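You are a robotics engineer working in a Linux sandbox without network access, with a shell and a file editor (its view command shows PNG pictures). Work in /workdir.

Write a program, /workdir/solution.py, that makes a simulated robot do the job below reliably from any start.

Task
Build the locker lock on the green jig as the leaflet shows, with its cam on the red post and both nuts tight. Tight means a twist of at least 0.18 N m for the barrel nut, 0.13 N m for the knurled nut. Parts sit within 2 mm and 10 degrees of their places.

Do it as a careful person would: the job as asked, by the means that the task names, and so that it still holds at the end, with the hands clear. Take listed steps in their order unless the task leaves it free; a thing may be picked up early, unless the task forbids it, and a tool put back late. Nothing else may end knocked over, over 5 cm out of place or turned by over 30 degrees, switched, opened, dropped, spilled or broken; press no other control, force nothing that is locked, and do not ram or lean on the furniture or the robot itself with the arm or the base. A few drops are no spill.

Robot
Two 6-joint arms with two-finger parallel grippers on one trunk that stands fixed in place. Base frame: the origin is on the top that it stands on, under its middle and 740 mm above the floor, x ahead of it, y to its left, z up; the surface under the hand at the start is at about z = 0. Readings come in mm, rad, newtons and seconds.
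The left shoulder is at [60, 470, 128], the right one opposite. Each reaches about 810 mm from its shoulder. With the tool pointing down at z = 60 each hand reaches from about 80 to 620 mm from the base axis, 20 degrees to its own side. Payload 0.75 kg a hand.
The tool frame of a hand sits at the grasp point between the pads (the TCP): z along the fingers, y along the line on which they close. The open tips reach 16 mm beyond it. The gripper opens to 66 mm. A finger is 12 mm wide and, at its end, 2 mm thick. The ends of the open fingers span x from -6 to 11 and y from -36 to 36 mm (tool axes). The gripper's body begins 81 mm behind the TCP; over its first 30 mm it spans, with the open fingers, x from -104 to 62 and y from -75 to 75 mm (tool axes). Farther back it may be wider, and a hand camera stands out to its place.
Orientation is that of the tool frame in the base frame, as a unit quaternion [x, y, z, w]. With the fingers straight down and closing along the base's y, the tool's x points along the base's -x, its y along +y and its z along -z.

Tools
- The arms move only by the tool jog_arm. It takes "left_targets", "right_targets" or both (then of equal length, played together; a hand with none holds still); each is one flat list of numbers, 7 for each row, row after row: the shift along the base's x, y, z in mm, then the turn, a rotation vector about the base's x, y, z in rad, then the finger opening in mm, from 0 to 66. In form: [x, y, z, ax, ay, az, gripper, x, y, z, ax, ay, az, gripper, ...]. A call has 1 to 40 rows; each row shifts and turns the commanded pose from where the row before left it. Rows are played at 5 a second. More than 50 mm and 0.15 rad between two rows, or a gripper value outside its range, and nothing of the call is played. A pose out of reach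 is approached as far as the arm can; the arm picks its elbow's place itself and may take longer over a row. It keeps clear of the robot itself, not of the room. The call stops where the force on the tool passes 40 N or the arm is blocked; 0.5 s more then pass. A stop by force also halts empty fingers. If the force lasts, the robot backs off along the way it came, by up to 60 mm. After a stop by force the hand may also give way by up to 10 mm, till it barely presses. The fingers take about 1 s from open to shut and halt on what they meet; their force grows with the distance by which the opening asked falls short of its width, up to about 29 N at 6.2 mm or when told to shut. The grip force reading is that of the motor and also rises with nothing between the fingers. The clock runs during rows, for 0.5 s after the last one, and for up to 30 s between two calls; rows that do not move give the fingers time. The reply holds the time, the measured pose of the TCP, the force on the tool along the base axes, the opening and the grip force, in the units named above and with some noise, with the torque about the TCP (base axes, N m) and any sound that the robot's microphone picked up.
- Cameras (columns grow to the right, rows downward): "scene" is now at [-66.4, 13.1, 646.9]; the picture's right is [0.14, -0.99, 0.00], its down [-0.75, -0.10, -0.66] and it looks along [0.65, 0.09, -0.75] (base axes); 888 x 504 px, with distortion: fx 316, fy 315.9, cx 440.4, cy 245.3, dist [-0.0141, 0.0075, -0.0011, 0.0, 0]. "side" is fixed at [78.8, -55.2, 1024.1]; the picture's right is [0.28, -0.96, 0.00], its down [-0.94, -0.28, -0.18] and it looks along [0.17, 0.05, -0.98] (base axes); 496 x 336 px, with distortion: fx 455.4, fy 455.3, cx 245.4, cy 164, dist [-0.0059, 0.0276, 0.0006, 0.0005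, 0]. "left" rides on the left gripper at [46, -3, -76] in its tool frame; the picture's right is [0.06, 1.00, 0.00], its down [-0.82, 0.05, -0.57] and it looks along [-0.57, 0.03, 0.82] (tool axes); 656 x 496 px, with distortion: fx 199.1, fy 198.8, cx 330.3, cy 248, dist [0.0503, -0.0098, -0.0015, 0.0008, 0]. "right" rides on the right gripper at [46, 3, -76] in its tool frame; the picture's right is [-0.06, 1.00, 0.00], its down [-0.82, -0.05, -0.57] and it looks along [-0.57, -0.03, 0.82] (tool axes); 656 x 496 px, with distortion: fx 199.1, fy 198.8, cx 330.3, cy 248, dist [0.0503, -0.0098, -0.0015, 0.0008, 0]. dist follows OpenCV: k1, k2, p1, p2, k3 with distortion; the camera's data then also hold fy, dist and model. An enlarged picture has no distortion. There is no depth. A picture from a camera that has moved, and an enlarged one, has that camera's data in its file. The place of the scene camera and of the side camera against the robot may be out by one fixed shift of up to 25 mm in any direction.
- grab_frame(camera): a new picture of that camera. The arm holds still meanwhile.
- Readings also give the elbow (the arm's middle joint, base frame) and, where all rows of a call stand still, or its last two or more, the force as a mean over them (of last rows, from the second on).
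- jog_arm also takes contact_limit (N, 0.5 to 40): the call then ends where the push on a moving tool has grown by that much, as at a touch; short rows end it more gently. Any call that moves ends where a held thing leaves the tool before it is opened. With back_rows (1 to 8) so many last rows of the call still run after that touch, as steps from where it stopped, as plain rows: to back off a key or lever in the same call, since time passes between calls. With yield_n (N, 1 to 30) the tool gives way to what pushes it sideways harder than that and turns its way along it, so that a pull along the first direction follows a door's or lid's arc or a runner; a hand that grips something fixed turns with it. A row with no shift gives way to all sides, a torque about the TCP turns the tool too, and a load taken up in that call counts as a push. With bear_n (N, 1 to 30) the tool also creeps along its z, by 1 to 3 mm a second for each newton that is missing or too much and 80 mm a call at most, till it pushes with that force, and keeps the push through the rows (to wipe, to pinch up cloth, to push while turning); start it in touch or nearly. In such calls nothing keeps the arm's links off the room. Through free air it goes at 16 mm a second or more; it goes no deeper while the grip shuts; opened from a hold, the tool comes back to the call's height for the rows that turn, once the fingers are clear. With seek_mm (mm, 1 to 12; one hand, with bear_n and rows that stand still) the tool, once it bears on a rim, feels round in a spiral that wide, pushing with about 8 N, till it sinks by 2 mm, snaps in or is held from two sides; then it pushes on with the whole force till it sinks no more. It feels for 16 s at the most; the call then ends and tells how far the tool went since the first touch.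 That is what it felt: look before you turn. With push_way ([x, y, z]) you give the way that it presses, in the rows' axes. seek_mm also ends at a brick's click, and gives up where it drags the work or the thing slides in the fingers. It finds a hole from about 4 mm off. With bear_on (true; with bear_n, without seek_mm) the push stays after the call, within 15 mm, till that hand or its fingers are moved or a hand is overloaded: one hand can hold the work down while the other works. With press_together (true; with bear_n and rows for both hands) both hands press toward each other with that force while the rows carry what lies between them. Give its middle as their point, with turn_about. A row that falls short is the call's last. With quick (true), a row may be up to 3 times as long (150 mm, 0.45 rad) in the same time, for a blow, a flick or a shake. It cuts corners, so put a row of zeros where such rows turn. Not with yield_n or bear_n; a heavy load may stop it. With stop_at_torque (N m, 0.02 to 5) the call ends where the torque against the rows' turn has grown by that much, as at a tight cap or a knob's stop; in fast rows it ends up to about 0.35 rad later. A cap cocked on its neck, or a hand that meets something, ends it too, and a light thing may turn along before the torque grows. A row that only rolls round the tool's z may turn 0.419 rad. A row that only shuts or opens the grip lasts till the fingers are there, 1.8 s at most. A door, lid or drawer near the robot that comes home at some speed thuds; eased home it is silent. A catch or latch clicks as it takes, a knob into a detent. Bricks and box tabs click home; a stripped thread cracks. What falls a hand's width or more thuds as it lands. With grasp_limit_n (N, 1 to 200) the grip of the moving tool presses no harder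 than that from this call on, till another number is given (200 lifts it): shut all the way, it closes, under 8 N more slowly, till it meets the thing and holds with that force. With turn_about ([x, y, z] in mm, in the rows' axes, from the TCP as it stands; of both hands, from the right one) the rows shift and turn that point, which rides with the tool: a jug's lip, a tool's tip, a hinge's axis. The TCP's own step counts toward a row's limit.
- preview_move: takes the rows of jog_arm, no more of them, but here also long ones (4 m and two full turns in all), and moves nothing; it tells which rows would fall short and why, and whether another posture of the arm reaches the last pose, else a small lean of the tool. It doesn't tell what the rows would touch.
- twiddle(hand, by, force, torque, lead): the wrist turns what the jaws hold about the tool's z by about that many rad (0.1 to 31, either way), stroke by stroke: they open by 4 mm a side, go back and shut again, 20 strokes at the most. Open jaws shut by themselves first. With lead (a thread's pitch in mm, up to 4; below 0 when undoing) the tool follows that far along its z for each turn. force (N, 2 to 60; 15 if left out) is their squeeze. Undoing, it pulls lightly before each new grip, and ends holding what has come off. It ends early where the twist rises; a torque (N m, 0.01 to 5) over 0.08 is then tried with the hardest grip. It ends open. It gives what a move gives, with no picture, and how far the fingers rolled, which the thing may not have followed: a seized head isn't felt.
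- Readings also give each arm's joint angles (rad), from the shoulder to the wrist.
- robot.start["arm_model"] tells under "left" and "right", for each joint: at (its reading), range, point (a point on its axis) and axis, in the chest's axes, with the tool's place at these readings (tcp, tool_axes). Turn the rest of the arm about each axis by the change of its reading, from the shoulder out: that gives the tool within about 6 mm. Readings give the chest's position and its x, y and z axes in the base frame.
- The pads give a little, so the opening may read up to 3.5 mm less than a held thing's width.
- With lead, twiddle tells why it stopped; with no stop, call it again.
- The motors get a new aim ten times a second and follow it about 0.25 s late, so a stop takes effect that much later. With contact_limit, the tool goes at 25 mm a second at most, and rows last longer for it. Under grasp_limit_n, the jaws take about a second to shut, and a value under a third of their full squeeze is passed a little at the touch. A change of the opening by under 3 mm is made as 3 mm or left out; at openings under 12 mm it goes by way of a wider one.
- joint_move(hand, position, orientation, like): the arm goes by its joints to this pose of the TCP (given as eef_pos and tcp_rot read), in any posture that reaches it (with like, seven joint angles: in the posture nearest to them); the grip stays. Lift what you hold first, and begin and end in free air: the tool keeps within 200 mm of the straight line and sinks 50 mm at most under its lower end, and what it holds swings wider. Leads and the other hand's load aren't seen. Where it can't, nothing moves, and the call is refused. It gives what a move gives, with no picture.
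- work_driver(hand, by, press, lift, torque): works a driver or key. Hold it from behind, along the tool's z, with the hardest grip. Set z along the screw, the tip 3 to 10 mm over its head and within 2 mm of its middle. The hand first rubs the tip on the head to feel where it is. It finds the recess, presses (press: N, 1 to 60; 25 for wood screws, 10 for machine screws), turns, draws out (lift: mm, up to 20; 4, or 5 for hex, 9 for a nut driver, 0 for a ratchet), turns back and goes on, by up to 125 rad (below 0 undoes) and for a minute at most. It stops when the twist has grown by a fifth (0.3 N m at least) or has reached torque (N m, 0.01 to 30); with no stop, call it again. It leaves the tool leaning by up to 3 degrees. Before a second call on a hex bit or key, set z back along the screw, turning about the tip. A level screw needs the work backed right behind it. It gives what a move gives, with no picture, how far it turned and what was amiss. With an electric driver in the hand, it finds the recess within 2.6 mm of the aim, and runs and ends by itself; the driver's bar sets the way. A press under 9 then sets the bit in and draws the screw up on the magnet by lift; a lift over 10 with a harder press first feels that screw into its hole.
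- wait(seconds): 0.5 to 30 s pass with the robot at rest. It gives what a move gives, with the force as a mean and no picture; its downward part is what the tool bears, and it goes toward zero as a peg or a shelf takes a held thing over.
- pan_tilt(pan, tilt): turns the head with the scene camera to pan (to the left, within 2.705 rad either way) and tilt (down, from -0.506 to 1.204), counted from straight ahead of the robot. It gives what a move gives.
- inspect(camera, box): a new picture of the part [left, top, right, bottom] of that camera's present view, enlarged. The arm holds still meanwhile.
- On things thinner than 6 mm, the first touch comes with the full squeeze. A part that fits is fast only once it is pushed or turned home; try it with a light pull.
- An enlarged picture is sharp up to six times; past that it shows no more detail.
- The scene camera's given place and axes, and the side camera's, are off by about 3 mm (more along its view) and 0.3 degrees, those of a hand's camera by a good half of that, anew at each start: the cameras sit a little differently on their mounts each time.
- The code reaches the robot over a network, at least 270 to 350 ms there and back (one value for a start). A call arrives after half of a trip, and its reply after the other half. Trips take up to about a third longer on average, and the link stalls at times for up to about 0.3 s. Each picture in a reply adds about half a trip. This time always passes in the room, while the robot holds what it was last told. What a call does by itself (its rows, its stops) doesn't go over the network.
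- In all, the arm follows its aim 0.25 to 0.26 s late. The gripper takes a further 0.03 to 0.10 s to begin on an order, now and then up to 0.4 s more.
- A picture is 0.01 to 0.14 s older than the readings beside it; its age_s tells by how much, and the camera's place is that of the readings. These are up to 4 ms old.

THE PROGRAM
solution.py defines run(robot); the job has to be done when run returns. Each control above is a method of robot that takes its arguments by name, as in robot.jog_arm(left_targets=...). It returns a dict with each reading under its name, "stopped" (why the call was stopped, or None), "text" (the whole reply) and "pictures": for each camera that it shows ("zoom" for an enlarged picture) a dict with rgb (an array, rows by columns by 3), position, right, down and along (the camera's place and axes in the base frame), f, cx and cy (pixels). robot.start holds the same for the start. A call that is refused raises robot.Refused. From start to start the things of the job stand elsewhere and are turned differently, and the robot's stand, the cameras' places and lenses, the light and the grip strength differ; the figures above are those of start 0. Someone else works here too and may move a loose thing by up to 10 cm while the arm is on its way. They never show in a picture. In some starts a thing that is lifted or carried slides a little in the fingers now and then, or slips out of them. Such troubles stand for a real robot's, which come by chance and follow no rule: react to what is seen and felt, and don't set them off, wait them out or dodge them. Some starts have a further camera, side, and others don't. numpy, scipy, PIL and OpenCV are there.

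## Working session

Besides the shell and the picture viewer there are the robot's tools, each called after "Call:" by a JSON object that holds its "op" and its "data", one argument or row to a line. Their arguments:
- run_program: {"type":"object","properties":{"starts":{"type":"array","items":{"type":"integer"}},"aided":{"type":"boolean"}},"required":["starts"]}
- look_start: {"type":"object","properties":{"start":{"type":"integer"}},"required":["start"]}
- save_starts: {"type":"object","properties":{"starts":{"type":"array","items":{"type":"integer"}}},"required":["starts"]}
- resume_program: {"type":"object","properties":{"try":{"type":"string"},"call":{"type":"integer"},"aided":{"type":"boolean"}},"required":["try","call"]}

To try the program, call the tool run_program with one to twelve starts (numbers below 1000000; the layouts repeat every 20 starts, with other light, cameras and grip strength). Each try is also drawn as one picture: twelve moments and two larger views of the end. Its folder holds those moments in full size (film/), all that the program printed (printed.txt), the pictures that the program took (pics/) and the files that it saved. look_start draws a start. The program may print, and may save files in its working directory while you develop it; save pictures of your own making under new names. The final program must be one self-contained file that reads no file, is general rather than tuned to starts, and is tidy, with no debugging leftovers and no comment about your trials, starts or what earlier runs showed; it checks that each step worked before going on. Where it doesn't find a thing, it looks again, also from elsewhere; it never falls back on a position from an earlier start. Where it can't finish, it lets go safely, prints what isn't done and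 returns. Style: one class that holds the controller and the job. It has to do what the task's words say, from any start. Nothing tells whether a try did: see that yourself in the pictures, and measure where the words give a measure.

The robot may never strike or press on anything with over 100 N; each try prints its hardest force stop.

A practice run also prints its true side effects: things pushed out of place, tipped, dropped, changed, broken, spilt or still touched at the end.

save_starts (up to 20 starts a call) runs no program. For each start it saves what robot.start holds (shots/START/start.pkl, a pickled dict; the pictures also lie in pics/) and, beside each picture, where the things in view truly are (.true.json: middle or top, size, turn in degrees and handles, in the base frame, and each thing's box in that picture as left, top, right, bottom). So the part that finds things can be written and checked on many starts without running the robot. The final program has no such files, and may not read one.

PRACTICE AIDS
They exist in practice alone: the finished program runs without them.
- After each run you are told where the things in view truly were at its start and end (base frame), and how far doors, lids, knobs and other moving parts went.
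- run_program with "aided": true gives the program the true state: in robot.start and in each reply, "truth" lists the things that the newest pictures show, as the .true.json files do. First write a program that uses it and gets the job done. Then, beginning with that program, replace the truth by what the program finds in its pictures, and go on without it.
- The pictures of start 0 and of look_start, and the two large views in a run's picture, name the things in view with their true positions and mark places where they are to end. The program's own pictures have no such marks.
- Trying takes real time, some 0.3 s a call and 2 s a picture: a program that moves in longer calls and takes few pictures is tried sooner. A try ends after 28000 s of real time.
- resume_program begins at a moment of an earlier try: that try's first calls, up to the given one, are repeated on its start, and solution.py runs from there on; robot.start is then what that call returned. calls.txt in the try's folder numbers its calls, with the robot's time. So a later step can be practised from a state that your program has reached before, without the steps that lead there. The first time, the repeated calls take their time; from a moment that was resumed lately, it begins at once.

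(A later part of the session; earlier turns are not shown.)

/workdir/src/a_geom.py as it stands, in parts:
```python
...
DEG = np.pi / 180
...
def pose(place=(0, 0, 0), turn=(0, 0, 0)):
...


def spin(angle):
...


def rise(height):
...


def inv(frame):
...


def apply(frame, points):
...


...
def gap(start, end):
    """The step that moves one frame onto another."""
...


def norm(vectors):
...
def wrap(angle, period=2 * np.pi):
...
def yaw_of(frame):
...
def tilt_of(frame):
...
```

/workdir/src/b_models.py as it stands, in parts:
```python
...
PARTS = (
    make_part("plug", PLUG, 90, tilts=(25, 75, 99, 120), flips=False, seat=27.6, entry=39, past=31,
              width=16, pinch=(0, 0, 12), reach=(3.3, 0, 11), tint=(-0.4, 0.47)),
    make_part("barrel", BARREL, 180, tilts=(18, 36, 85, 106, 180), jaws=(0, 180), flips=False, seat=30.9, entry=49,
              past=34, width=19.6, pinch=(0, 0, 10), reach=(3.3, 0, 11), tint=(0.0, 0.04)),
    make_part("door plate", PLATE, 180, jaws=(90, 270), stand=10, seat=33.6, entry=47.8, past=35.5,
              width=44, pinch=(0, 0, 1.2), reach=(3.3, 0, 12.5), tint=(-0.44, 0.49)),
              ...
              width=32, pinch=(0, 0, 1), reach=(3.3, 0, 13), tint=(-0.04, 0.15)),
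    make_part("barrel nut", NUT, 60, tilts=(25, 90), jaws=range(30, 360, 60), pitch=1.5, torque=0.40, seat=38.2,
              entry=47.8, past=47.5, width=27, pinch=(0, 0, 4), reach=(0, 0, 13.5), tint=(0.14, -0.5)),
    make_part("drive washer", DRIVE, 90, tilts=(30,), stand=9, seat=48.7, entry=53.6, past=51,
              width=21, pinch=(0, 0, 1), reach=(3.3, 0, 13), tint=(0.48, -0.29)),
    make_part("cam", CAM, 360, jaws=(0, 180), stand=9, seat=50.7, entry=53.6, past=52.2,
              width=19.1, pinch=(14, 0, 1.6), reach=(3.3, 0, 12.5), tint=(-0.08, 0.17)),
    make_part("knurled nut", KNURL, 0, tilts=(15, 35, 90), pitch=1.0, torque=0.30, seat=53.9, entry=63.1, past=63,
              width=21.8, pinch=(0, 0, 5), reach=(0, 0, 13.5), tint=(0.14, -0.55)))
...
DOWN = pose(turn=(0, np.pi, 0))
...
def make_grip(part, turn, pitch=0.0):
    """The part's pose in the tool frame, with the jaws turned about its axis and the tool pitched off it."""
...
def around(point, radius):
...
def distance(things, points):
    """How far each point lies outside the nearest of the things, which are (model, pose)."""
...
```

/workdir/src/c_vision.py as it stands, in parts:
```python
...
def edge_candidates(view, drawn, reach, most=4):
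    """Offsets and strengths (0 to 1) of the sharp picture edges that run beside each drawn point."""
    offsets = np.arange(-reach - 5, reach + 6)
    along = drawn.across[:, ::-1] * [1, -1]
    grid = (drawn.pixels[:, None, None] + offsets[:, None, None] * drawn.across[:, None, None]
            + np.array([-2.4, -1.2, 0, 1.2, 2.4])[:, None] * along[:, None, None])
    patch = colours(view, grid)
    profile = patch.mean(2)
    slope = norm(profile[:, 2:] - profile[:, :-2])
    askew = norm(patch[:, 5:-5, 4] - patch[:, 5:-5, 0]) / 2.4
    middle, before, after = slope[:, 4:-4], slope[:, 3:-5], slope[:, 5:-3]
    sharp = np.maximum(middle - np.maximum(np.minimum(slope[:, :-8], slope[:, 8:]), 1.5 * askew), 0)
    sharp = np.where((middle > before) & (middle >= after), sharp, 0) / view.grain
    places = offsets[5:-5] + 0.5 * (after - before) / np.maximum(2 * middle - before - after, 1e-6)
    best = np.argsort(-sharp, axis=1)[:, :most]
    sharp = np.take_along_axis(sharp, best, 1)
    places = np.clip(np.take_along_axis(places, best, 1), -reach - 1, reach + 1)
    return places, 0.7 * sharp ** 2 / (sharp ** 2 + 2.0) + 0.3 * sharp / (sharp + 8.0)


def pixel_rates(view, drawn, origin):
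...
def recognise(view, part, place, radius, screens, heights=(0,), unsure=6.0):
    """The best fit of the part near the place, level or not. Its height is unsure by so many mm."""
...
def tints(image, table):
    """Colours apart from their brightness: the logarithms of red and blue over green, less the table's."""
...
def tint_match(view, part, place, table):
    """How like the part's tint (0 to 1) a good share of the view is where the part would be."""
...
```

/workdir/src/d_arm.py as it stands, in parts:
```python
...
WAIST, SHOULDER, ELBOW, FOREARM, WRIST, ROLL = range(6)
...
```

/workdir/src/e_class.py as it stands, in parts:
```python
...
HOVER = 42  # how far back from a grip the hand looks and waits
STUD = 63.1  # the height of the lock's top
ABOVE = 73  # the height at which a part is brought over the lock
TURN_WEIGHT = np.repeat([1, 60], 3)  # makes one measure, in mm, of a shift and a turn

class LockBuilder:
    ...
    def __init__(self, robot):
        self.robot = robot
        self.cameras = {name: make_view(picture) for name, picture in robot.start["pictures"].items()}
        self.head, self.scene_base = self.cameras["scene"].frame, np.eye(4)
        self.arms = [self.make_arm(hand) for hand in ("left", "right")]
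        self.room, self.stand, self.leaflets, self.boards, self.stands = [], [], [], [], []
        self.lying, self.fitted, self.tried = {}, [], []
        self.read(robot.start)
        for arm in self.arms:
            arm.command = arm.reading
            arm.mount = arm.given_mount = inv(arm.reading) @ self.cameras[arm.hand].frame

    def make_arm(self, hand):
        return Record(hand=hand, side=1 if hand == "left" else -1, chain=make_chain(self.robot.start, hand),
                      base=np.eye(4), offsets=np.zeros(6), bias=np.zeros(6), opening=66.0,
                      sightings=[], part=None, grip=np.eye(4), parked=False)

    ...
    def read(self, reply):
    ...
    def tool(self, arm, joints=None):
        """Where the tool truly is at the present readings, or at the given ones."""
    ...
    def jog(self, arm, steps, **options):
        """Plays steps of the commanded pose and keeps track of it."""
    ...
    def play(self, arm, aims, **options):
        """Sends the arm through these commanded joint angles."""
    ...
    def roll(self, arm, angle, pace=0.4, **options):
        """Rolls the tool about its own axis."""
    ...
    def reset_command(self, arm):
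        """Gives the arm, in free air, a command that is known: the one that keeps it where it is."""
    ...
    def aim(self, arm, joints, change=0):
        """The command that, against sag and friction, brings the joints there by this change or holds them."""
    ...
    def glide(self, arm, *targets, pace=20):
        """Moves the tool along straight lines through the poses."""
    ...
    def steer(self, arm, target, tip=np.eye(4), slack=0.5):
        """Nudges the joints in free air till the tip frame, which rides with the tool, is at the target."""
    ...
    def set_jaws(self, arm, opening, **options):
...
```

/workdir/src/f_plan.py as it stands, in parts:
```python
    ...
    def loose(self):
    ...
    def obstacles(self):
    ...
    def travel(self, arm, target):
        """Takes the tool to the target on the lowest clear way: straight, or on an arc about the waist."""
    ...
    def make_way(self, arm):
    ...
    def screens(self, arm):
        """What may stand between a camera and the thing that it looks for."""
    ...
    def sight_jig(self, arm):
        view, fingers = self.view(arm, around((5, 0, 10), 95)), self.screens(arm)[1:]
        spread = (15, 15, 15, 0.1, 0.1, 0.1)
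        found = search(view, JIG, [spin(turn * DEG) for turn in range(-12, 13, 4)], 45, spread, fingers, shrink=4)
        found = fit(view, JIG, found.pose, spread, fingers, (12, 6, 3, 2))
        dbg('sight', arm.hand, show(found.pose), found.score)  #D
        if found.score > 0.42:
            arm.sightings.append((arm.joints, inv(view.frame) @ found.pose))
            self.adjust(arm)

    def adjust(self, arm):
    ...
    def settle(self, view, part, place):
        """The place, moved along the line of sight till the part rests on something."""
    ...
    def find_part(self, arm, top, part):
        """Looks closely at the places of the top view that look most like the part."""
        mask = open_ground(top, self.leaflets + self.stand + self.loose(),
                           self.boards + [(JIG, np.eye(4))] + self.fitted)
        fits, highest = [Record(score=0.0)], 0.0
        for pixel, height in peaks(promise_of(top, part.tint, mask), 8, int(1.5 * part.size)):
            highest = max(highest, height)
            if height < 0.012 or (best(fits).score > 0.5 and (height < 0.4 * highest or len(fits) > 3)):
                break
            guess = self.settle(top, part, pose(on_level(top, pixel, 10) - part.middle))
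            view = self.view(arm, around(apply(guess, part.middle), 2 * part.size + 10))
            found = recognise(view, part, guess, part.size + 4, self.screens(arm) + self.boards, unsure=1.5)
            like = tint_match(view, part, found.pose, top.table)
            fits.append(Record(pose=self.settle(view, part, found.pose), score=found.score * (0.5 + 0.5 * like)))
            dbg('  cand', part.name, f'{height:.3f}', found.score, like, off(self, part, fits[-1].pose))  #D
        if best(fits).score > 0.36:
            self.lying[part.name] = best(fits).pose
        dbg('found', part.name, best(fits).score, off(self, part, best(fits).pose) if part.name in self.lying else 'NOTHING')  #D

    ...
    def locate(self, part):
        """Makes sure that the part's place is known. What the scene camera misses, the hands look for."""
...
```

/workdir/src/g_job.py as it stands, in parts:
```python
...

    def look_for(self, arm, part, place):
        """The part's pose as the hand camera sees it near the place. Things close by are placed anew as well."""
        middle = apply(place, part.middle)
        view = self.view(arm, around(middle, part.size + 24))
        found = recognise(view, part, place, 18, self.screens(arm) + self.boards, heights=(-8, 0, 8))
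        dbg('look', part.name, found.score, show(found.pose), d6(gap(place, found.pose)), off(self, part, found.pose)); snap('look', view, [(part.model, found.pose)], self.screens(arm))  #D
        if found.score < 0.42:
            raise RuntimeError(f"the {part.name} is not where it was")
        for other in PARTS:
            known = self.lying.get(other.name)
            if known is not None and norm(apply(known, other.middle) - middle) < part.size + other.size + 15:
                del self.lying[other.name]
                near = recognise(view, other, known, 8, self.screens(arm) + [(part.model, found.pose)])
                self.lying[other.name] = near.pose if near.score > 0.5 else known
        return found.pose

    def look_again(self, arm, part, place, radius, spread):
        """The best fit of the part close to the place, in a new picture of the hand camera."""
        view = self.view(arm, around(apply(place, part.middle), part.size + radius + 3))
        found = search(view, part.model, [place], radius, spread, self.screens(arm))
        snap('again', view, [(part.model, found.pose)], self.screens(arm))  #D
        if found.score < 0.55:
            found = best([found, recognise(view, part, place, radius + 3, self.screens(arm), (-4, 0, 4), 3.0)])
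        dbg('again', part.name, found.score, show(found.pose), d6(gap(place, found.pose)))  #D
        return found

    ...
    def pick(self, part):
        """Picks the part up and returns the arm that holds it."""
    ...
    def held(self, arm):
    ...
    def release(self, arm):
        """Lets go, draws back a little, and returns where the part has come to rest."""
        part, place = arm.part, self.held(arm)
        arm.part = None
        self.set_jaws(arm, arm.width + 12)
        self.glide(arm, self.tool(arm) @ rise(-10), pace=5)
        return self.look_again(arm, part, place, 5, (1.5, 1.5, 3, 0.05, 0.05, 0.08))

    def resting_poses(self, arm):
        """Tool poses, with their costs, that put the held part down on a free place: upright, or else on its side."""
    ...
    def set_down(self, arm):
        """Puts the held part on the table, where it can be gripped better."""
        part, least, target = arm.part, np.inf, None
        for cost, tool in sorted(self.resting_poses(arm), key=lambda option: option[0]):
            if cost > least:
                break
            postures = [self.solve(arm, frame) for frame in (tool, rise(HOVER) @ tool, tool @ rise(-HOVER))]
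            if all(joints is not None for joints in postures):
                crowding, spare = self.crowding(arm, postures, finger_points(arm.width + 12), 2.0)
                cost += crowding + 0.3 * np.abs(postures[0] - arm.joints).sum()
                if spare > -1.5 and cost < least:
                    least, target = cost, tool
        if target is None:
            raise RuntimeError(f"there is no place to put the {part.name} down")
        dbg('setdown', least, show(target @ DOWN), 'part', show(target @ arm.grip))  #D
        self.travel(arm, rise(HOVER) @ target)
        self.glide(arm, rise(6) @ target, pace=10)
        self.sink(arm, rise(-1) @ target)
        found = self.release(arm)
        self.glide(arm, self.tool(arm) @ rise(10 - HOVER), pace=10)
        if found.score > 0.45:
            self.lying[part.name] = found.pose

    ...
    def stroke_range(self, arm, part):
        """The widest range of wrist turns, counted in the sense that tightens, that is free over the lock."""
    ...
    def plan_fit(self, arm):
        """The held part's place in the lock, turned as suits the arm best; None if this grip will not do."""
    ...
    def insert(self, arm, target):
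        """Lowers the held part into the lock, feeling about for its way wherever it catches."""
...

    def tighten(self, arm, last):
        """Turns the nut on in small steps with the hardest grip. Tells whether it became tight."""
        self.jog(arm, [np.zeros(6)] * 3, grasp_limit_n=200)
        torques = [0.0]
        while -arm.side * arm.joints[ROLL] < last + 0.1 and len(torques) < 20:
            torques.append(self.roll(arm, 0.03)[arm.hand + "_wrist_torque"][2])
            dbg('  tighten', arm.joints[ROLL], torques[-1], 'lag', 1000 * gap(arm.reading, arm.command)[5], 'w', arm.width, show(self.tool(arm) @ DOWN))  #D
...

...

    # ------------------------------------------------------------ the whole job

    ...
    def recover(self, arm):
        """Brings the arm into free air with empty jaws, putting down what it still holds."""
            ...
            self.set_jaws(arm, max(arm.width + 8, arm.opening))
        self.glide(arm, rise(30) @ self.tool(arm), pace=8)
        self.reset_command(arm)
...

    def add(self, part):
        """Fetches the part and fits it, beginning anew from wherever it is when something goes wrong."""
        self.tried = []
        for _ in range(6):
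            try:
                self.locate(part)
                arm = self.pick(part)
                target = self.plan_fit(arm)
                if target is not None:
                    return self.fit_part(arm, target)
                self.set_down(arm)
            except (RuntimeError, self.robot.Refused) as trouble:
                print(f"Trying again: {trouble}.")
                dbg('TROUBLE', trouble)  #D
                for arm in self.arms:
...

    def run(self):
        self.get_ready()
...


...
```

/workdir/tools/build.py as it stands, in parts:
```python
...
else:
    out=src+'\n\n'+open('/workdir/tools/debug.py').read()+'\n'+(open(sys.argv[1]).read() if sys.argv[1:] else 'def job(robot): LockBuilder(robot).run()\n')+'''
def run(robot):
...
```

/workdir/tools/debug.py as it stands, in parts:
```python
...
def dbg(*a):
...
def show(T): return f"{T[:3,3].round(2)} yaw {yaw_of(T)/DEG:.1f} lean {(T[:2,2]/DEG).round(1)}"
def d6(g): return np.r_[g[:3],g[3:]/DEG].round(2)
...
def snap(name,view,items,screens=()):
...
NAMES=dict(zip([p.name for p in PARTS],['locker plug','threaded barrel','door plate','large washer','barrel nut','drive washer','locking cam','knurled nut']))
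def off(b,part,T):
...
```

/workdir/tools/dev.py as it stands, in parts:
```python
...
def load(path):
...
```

View /tmp/a.png

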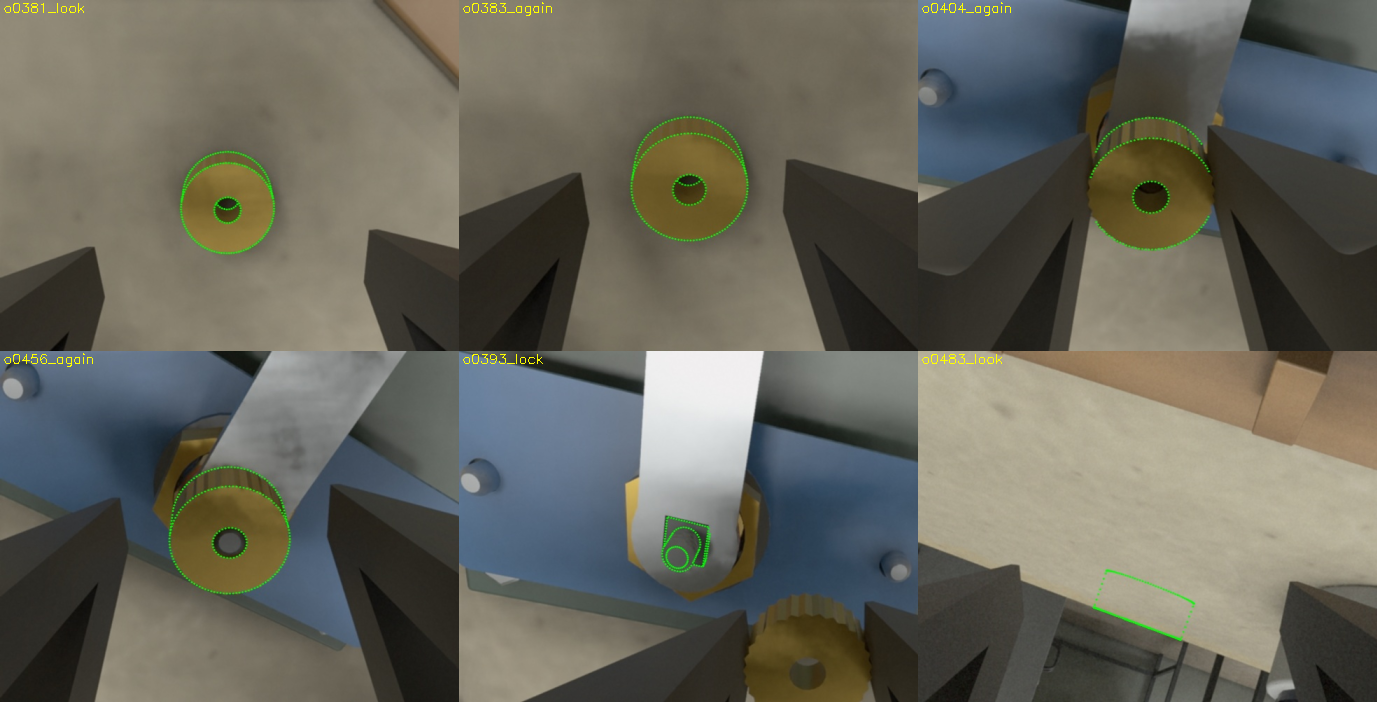

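```bash
cd /workdir; ls runs/019_start16/pics | head -50 | tr '\n' ' '; grep -E "sight" runs/019_start16/debug.txt | cut -c1-60; cat tools/dev.py; du -sh runs; df -h /workdir | tail -1; nproc; free -g
```

```text
000_left.json 000_left.png 000_right.json 000_right.png 000_scene.json 000_scene.png 000_side.json 000_side.png 008_scene.json 008_scene.png 009_zoom.json 009_zoom.png 010_zoom.json 010_zoom.png 011_zoom.json 011_zoom.png 012_zoom.json 012_zoom.png 013_zoom.json 013_zoom.png 014_zoom.json 014_zoom.png 017_zoom.json 017_zoom.png 019_zoom.json 019_zoom.png 022_zoom.json 022_zoom.png 024_zoom.json 024_zoom.png 027_zoom.json 027_zoom.png 032_zoom.json 032_zoom.png 034_zoom.json 034_zoom.png 037_zoom.json 037_zoom.png 039_zoom.json 039_zoom.png 042_zoom.json 042_zoom.png 045_zoom.json 045_zoom.png 046_zoom.json 046_zoom.png 047_zoom.json 047_zoom.png 048_zoom.json 048_zoom.png [14] sight left [-3.73 10.76 -3.97] yaw 1.0 lean [-0.1 -0.7]
[16] sight left [-1.45  1.   -0.72] yaw -0.1 lean [ 0.  -0.2
[18] sight left [ 0.38 -0.08 -0.1 ] yaw -0.0 lean [-0.1 -0. 
[20] sight left [ 2.01  0.03 -0.07] yaw -0.1 lean [-0.  -0.1
[22] sight left [ 0.11  0.28 -0.04] yaw 0.0 lean [-0.1 -0.2]
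[25] sight right [-2.75 12.16 -2.69] yaw 1.3 lean [-2.6  0.4
[27] sight right [-0.29 -0.1  -0.38] yaw 0.1 lean [0.1 0. ] 
[29] sight right [-0.77 -0.55 -0.51] yaw 0.1 lean [-0. -0.] 
[31] sight right [-0.73 -0.28 -0.15] yaw -0.0 lean [-0.3 -0.
[33] sight right [-0.38 -0.51 -0.25] yaw 0.0 lean [0.  0.1] 
import sys,json,pickle,time,glob,os
import numpy as np,cv2
np.set_printoptions(suppress=True,linewidth=220,precision=2)
for _f in sorted(glob.glob('/workdir/src/[a-d]*.py')): exec(compile(open(_f).read(),_f,'exec'),globals())
def load(path):
    path=path.replace('.png','').replace('.json','')
    c=json.load(open(path+'.json')); c['rgb']=cv2.imread(path+'.png')[:,:,::-1]; return make_view(c)
def draw(view,items,screens=(),crop=None,size=None,gamma=.7,text=''):
    im=(255*(np.clip(view.image,0,255)[:,:,::-1]/255)**gamma).astype(np.uint8).copy()
    D=[sketch(view,m,T,screens) for m,T in items]
    o=np.zeros(2)
    if crop is not None and len(D[0].pixels):
        px=D[0].pixels; c=(px.min(0)+px.max(0))/2; r=int((px.max(0)-px.min(0)).max()/2+crop); o=np.round(c-r)
        im=cv2.warpAffine(im,np.array([[1,0,-o[0]],[0,1,-o[1]]]),(2*r,2*r))
    s=1 if size is None else size/im.shape[1]
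    im=cv2.resize(im,None,fx=s,fy=s,interpolation=cv2.INTER_CUBIC if s>1 else cv2.INTER_AREA)
    for d,col in zip(D,[(0,255,0),(255,0,255),(0,255,255),(255,255,0),(0,0,255)]*5):
        for p in ((d.pixels-o+.5)*s-.5): cv2.circle(im,tuple(int(a) for a in np.round(p*16)),12,col,-1,cv2.LINE_AA,4)
    cv2.putText(im,text,(3,12),0,.45,(0,255,255),1)
    return im
def mont(ims,cols,out='/tmp/a.png'):
    h=max(i.shape[0] for i in ims);w=max(i.shape[1] for i in ims); rows=(len(ims)+cols-1)//cols
    M=np.zeros((rows*h,cols*w,3),np.uint8)
    for k,i in enumerate(ims): M[k//cols*h:k//cols*h+i.shape[0],k%cols*w:k%cols*w+i.shape[1]]=i
    cv2.imwrite(out,M)
def show(T): 
    return f"{T[:3,3].round(2)} yaw {yaw_of(T)/DEG:.1f} lean {(T[:2,2]/DEG).round(1)}"
def d6(g): return np.r_[g[:3],g[3:]/DEG].round(2)
def calibrate(build,par,views,poses,fixed=(),rounds=4,sig=1.0,screens=None,spread=(5,5,5,.05,.05,.05),verbose=True):
    """fit model dimensions over many views"""
    names=[k for k in par if k not in fixed]; p0=dict(par)
    for it in range(rounds):
        M=build(**par); Ms=[build(**{**par,k:par[k]+1e-5}) for k in names]
        H=np.eye(len(names))/sig**2; b=np.array([(p0[k]-par[k])/sig**2 for k in names]); sc=[]
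        for i,v in enumerate(views):
            S=screens[i] if screens else ()
            r=fit(v,M,poses[i],spread,S,(4,2)); poses[i]=r.pose; sc.append(r.score)
            d=sketch(v,M,r.pose,S); pl,st=edge_candidates(v,d,4); wd=max(.8,2.0-.4*it)
            L=st*np.exp(-.5*(pl/wd)**2); sh=L/(.15+L.sum(1,keepdims=True))*st; w=sh.sum(1); y=(sh*pl).sum(1)
            J=pixel_rates(v,d,r.pose[:3,3]); K=[]
            for m in Ms:
                e=sketch(v,m,r.pose,S)
                K.append(((e.pixels-d.pixels)*d.across).sum(1)/1e-5 if len(e.pixels)==len(d.pixels) else 0*w)
            K=np.array(K).T; A=np.linalg.inv(J.T*w@J+np.diag(1/np.square(spread))); C=K.T*w@J
            H+=K.T*w@K-C@A@C.T; b+=K.T@y-C@A@(J.T@y)
        dx=np.linalg.solve(H,b)
        for k,x in zip(names,dx): par[k]+=x*1.3
    sd=np.sqrt(np.diag(np.linalg.inv(H)))
    if verbose: print('scores',np.array(sc)); print(', '.join(f'{k}={par[k]:.2f}({s:.2f})' for k,s in zip(names,sd)))
    return par
def plot(series,title='',size=(420,320)):
    W,H=size; im=np.full((H,W,3),255,np.uint8); X=np.concatenate([s[0] for s in series]);Y=np.concatenate([s[1] for s in series])
    x0,x1,y0,y1=X.min(),X.max()+1e-9,Y.min(),Y.max()+1e-9; f=lambda x,y:(int(30+(x-x0)/(x1-x0)*(W-40)),int(H-20-(y-y0)/(y1-y0)*(H-40)))
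    def ticks(a,b):
        s=10**np.floor(np.log10((b-a)/3)); s*=[k for k in (1,2,5,10) if (b-a)/s/k<9][0]; return np.arange(np.ceil(a/s)*s,b,s)
    for t in ticks(x0,x1): cv2.line(im,f(t,y0),f(t,y1),(220,220,220)); cv2.putText(im,f'{t:g}',(f(t,y0)[0]-8,H-5),0,.35,(0,0,0))
    for t in ticks(y0,y1): cv2.line(im,f(x0,t),f(x1,t),(220,220,220)); cv2.putText(im,f'{t:.3g}',(0,f(x0,t)[1]),0,.35,(0,0,0))
    for s,c in zip(series,[(200,0,0),(0,0,220),(0,150,0),(200,0,200),(0,150,200),(0,0,0)]*3):
        for x,y in zip(*s): cv2.circle(im,f(x,y),2,c,-1)
    cv2.putText(im,title,(40,12),0,.45,(0,0,0)); return im
720M	runs
/dev/vda        252G  2.2G   79G   3% /
2
               total        used        free      shared  buff/cache   available
Mem:               3           0           3           0           0           3
Swap:              0           0           0
```

```bash
cd /workdir; cat > /tmp/t.py <<'E'
import sys; sys.path.insert(0,'/workdir/tools')
from dev import *
fs=sorted(glob.glob('/workdir/runs/019_start16/pics/*_zoom.png'),key=lambda f:int(os.path.basename(f).split('_')[0]))
L=pickle.load(open('/workdir/runs/019_start16/log.pkl','rb'))
calls=[(i,k['camera']) for i,(n,k,r,t) in enumerate(L) if n=='inspect']
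print(len(fs),len(calls))
for f,(i,c) in zip(fs,calls):
    if i<40 or i in (58,92,221,381,483):
        v=load(f); px=v.image[::6,::6].reshape(-1,3); b=px[:,1]
        print(i,c,np.median(tints(px[b>np.quantile(b,.6)],0),0),np.median(tints(px,0),0),np.quantile(b,.8))
E
python /tmp/t.py
```

```text
185 185
7 scene [ 0.07 -0.15] [ 0.08 -0.16] 139.20714
8 scene [ 0.08 -0.16] [ 0.09 -0.16] 130.13707
9 scene [ 0.08 -0.15] [ 0.08 -0.15] 134.79852
10 scene [ 0.08 -0.15] [ 0.08 -0.15] 130.83986
11 scene [ 0.08 -0.16] [ 0.08 -0.16] 135.59605
12 scene [ 0.08 -0.15] [ 0.08 -0.15] 136.15292
14 left [ 0.05 -0.17] [ 0.05 -0.17] 135.70438
16 left [ 0.04 -0.17] [ 0.04 -0.16] 145.59036
18 left [ 0.05 -0.17] [ 0.05 -0.17] 133.13048
20 left [ 0.05 -0.18] [ 0.04 -0.17] 141.27219
22 left [ 0.05 -0.17] [ 0.04 -0.17] 143.96945
25 right [ 0.06 -0.18] [ 0.06 -0.17] 122.01762
27 right [ 0.06 -0.18] [ 0.06 -0.17] 132.85596
29 right [ 0.07 -0.18] [ 0.06 -0.18] 115.67965
31 right [ 0.06 -0.18] [ 0.06 -0.18] 116.40804
33 right [ 0.06 -0.17] [ 0.06 -0.17] 130.04193
35 scene [ 0.08 -0.15] [ 0.08 -0.16] 136.2426
36 scene [ 0.08 -0.16] [ 0.09 -0.16] 132.66049
37 scene [ 0.08 -0.16] [ 0.09 -0.16] 130.61372
38 scene [ 0.08 -0.15] [ 0.08 -0.15] 132.21692
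39 scene [ 0.08 -0.15] [ 0.08 -0.15] 125.6597
58 left [ 0.05 -0.18] [ 0.05 -0.18] 103.25646
92 right [ 0.07 -0.18] [ 0.07 -0.19] 110.037674
221 right [ 0.07 -0.17] [ 0.07 -0.18] 87.81585
381 right [ 0.07 -0.19] [ 0.07 -0.19] 99.918724
483 left [ 0.05 -0.19] [ 0.05 -0.19] 146.16956
```

```bash
cd /workdir; cp -r src old/src2; python - <<'E'
def sub(p,a,b,n=1):
    s=open(p).read(); assert s.count(a)>=1,(p,a); open(p,'w').write(s.replace(a,b) if n==0 else s.replace(a,b,n))
V='src/c_vision.py'; C='src/e_class.py'; P='src/f_plan.py'; G='src/g_job.py'; M='src/b_models.py'
sub(C,"sightings=[], part=None,","sightings=[], table=np.zeros(2), part=None,")
sub(C,"self.lying, self.fitted, self.tried = {}, [], []","self.lying, self.fitted = {}, []\n        self.fitter, self.tried, self.mistaken = None, [], []")
sub(P,"""            arm.sightings.append((arm.joints, inv(view.frame) @ found.pose))
""","""            arm.sightings.append((arm.joints, inv(view.frame) @ found.pose))
            arm.table = np.median(tints(view.image[::6, ::6], 0), (0, 1))
""")
sub(P,"""            fits.append(Record(pose=self.settle(view, part, found.pose), score=found.score * (0.5 + 0.5 * like)))
""","""            place = self.settle(view, part, found.pose)
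            misses = sum(norm((apply(place, part.middle) - spot)[:2]) < 12 for spot in self.mistaken)
            fits.append(Record(pose=place, score=found.score * (0.5 + 0.5 * like) * 0.7 ** misses))
""")
s=open(G).read()
a=s.index("    def look_for("); b=s.index("    def look_again(")
s=s[:a]+'''    def look_for(self, arm, part, place):
        """The part's pose as the hand camera sees it near the place. Things close by are placed anew as well."""
        middle = apply(place, part.middle)
        view = self.view(arm, around(middle, part.size + 24))
        found = recognise(view, part, place, 18, self.screens(arm) + self.boards, heights=(-8, 0, 8))
        points = apply(found.pose, part.points)
        dbg('look', part.name, found.score, 'like', tint_match(view, part, found.pose, arm.table), 'rest', distance(self.obstacles(), points).min(), show(found.pose), d6(gap(place, found.pose))[:3], off(self, part, found.pose)); snap('look', view, [(part.model, found.pose)], self.screens(arm))  #D
        if (found.score * (0.7 + 0.3 * tint_match(view, part, found.pose, arm.table)) < 0.4
                or not -4 < distance(self.obstacles(), points).min() < 14):
            self.mistaken.append(middle)
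            raise RuntimeError(f"the {part.name} is not where it was")
        for other in PARTS:
            known = self.lying.get(other.name)
            if known is not None and distance([(other.model, known)], points).min() < 20:
                del self.lying[other.name]
                near = recognise(view, other, known, 6, self.screens(arm) + [(part.model, found.pose)], unsure=2.0)
                same = near.score > 0.5 and norm(apply(near.pose, other.middle) - apply(known, other.middle)) < 6
                self.lying[other.name] = near.pose if same else known
        return found.pose

'''+s[b:]
a=s.index("    def tighten("); b=s.index("    # ------------------------------------------------------------ the whole job")
s=s[:a]+'''    def turned(self, arm):
        """The wrist's roll, counted in the sense that tightens a nut."""
        return -arm.side * arm.joints[ROLL]

    def grip_nut(self, arm, part, place, first):
        """Rolls the open hand back to the first turn and grips the nut on its thread. Returns the nut's pose."""
        self.roll(arm, first - self.turned(arm))
        place = self.see_in_lock(arm, part, place)
        turn = yaw_of(self.tool(arm) @ DOWN) - (first - self.turned(arm))
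        turn += wrap(yaw_of(place) + part.jaws[0] * DEG - turn, part.period) if part.jaws else 0
        target = pose((*place[:2, 3], max(place[2, 3] - 0.5, part.seat + 0.5))) @ inv(make_grip(part, turn))
        self.steer(arm, target, slack=0.7)
        self.set_jaws(arm, 0, grasp_limit_n=14 if part.jaws else 200)
        dbg('gripped', arm.width, d6(gap(target, self.tool(arm))))  #D
        if abs(arm.width + 0.5 - part.width) > 3:
            raise RuntimeError(f"the jaws missed the {part.name} on its thread")
        return place

    def tighten(self, arm, part, last):
        """Turns the nut on in small steps with the hardest grip. Tells whether it became tight."""
        self.jog(arm, [np.zeros(6)] * 3, grasp_limit_n=200)
        torques = [0.0]
        while self.turned(arm) < last + 0.1 and len(torques) < 20:
            torques.append(self.roll(arm, 0.03)[arm.hand + "_wrist_torque"][2])
            dbg('  tighten', arm.joints[ROLL], torques[-1], 'lag', 1000 * gap(arm.reading, arm.command)[5], 'w', arm.width, show(self.tool(arm) @ DOWN), yaws(self, part))  #D
            if np.mean(torques[-2:]) > part.torque:
                return True
        return False

    def screw(self, arm, part, place):
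        """Runs the nut down its thread stroke by stroke and tightens it. Returns where it is then seen."""
        first, last = self.stroke_range(arm, part)
        gripped, arm.part = arm.part is part, None
        for _ in range(int(100 / (last - first - 1))):
            if not gripped:
                place = self.grip_nut(arm, part, place, first + 0.35)
            start, press = self.turned(arm), np.eye(6)[SHOULDER] * 0.002
            self.play(arm, [self.aim(arm, arm.joints + press, press)])
            free = (place[2, 3] - part.seat - 0.8) / part.pitch * 2 * np.pi
            stopped = self.roll(arm, last - start, 0.4 if free > last - start else 0.14, stop_at_torque=0.08)["stopped"]
            dbg('stroke', free, bool(stopped), arm.joints[ROLL], show(self.tool(arm) @ DOWN), 'w', arm.width, self.robot.last[arm.hand + '_wrist_torque'][2], self.robot.last[arm.hand + '_force'][2], yaws(self, part))  #D
            tight = stopped and self.tighten(arm, part, last)
            turn = self.turned(arm) - start
            place = rise(max(place[2, 3] - part.pitch * turn / (2 * np.pi), part.seat)) @ spin(yaw_of(place) - turn)
            self.set_jaws(arm, part.width + 15)
            gripped = False
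            if stopped:
                self.glide(arm, rise(10) @ self.tool(arm), pace=5)
                self.reset_command(arm)
            elif self.tool(arm)[2, 3] < part.seat + 18:
                self.glide(arm, rise(3) @ self.tool(arm))
            if tight:
                return self.see_in_lock(arm, part, place)
        raise RuntimeError(f"the {part.name} does not get tight")

    def see_in_lock(self, arm, part, place):
        """The part's pose near that place in the lock, where it must be level and centred."""
        found = self.look_again(arm, part, place, 4, (1.5, 1.5, 3, 0.05, 0.05, 0.08))
        if found.score < 0.4 or norm(found.pose[:2, 3]) > 2.5 or tilt_of(found.pose) > 6 * DEG:
            raise RuntimeError(f"the {part.name} is not straight in the lock")
        return found.pose

    def search_lock(self, arm, part):
        """Looks whether the part was left on the lock. Returns its pose if it may stay; else it counts as loose."""
        self.make_way(arm)
        arm.opening = min(part.width + 20, 66)
        self.travel(arm, rise(part.entry + 32) @ DOWN)
        view = self.view(arm, around((0, 0, part.seat), 2 * part.size + 8))
        found = recognise(view, part, rise(part.entry), 12, self.screens(arm),
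                          heights=np.arange(part.seat, STUD + 2, 4) - part.entry)
        like = tint_match(view, part, found.pose, arm.table)
        dbg('search lock', part.name, found.score, like, show(found.pose), off(self, part, found.pose)); snap('search', view, [(part.model, found.pose)], self.screens(arm))  #D
        if found.score * (0.7 + 0.3 * like) < 0.42:
            return None
        if (norm(found.pose[:2, 3]) < 2.5 and tilt_of(found.pose) < 6 * DEG
                and -SEATED < found.pose[2, 3] - part.seat < (part.past - part.seat if part.pitch else SEATED)):
            return found.pose
        self.lying[part.name] = found.pose
        return None

    def bring(self, part):
        """Fetches the part and puts it into the lock. Returns its pose there; a nut is still held."""
        for _ in range(4):
            self.locate(part)
            arm = self.pick(part)
            target = self.plan_fit(arm)
            if target is not None:
                self.fitter = arm
                self.insert(arm, target)
                return self.held(arm) if part.pitch else self.see_in_lock(arm, part, self.release(arm))
            self.set_down(arm)
        raise RuntimeError(f"there is no good grip on the {part.name}")

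    def mount(self, part):
        """Gets the part to its seat from wherever it is, and checks that it sits there."""
        place = self.search_lock(self.fitter, part) if self.fitter and part.name not in self.lying else None
        if place is None:
            self.fitter = None
            place = self.bring(part)
        arm = self.fitter
        if part.pitch:
            place = self.screw(arm, part, place)
        dbg('RELEASED', part.name, show(place), off(self, part, place))  #D
        self.glide(arm, rise(ABOVE + 15 - self.tool(arm)[2, 3]) @ self.tool(arm))
        if abs(place[2, 3] - part.seat) > SEATED:
            raise RuntimeError(f"the {part.name} is not on its seat")
        self.fitted.append((part.model, rise(part.seat) @ spin(yaw_of(place))))

'''+s[b:]
s=s.replace('''        """Lets go, draws back a little, and returns where the part has come to rest."""
        part, place = arm.part, self.held(arm)
        arm.part = None
''','''        """Lets go, draws back a little, and returns where the part was."""
        place, arm.part = self.held(arm), None
''').replace('''        return self.look_again(arm, part, place, 5, (1.5, 1.5, 3, 0.05, 0.05, 0.08))

    def resting''','''        return place

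    def resting''').replace("        found = self.release(arm)\n","        found = self.look_again(arm, part, self.release(arm), 5, (1.5, 1.5, 3, 0.05, 0.05, 0.08))\n")
a=s.index("    def add("); b=s.index("    def run(self)")
s=s[:a]+'''    def add(self, part):
        """Mounts the part, beginning anew from wherever it is when something goes wrong."""
        self.fitter, self.tried, self.mistaken = None, [], []
        for _ in range(5):
            try:
                return self.mount(part)
            except (RuntimeError, self.robot.Refused) as trouble:
                print(f"Trying again: {trouble}.")
                dbg('TROUBLE', trouble)  #D
                for arm in self.arms:
                    self.recover(arm)
        raise RuntimeError(f"the {part.name} could not be fitted")

'''+s[b:]
s=s.replace("self.glide(arm, rise(30) @ self.tool(arm), pace=8)","self.glide(arm, rise(HOVER) @ self.tool(arm), pace=8)")
open(G,'w').write(s)
sub(C,"TURN_WEIGHT =","SEATED = 1.4  # how far from its seat a part that sits right may seem\nTURN_WEIGHT =")
sub(M,"seat=38.2,","seat=38.4,"); sub(M,"seat=48.7,","seat=48.4,"); sub(M,"seat=50.7,","seat=50.4,"); sub(M,"seat=53.9, entry=63.1, past=63,","seat=53.5, entry=63.1, past=61,")
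sub(M,"seat=33.6, entry=47.8, past=35.5,","seat=33.7, entry=47.8, past=37.5,")
open('tools/debug.py','a').write('''def yaws(b,part): return [b.robot.truth.get(n,{}).get('yaw') for n in (NAMES[part.name],'locker plug','threaded barrel')]
_print=print
def print(*a): _print(*[str(x)[:110] if 'Trying' in str(x) else x for x in a])
''')
E
python tools/build.py
```

```text
1624 lines
```

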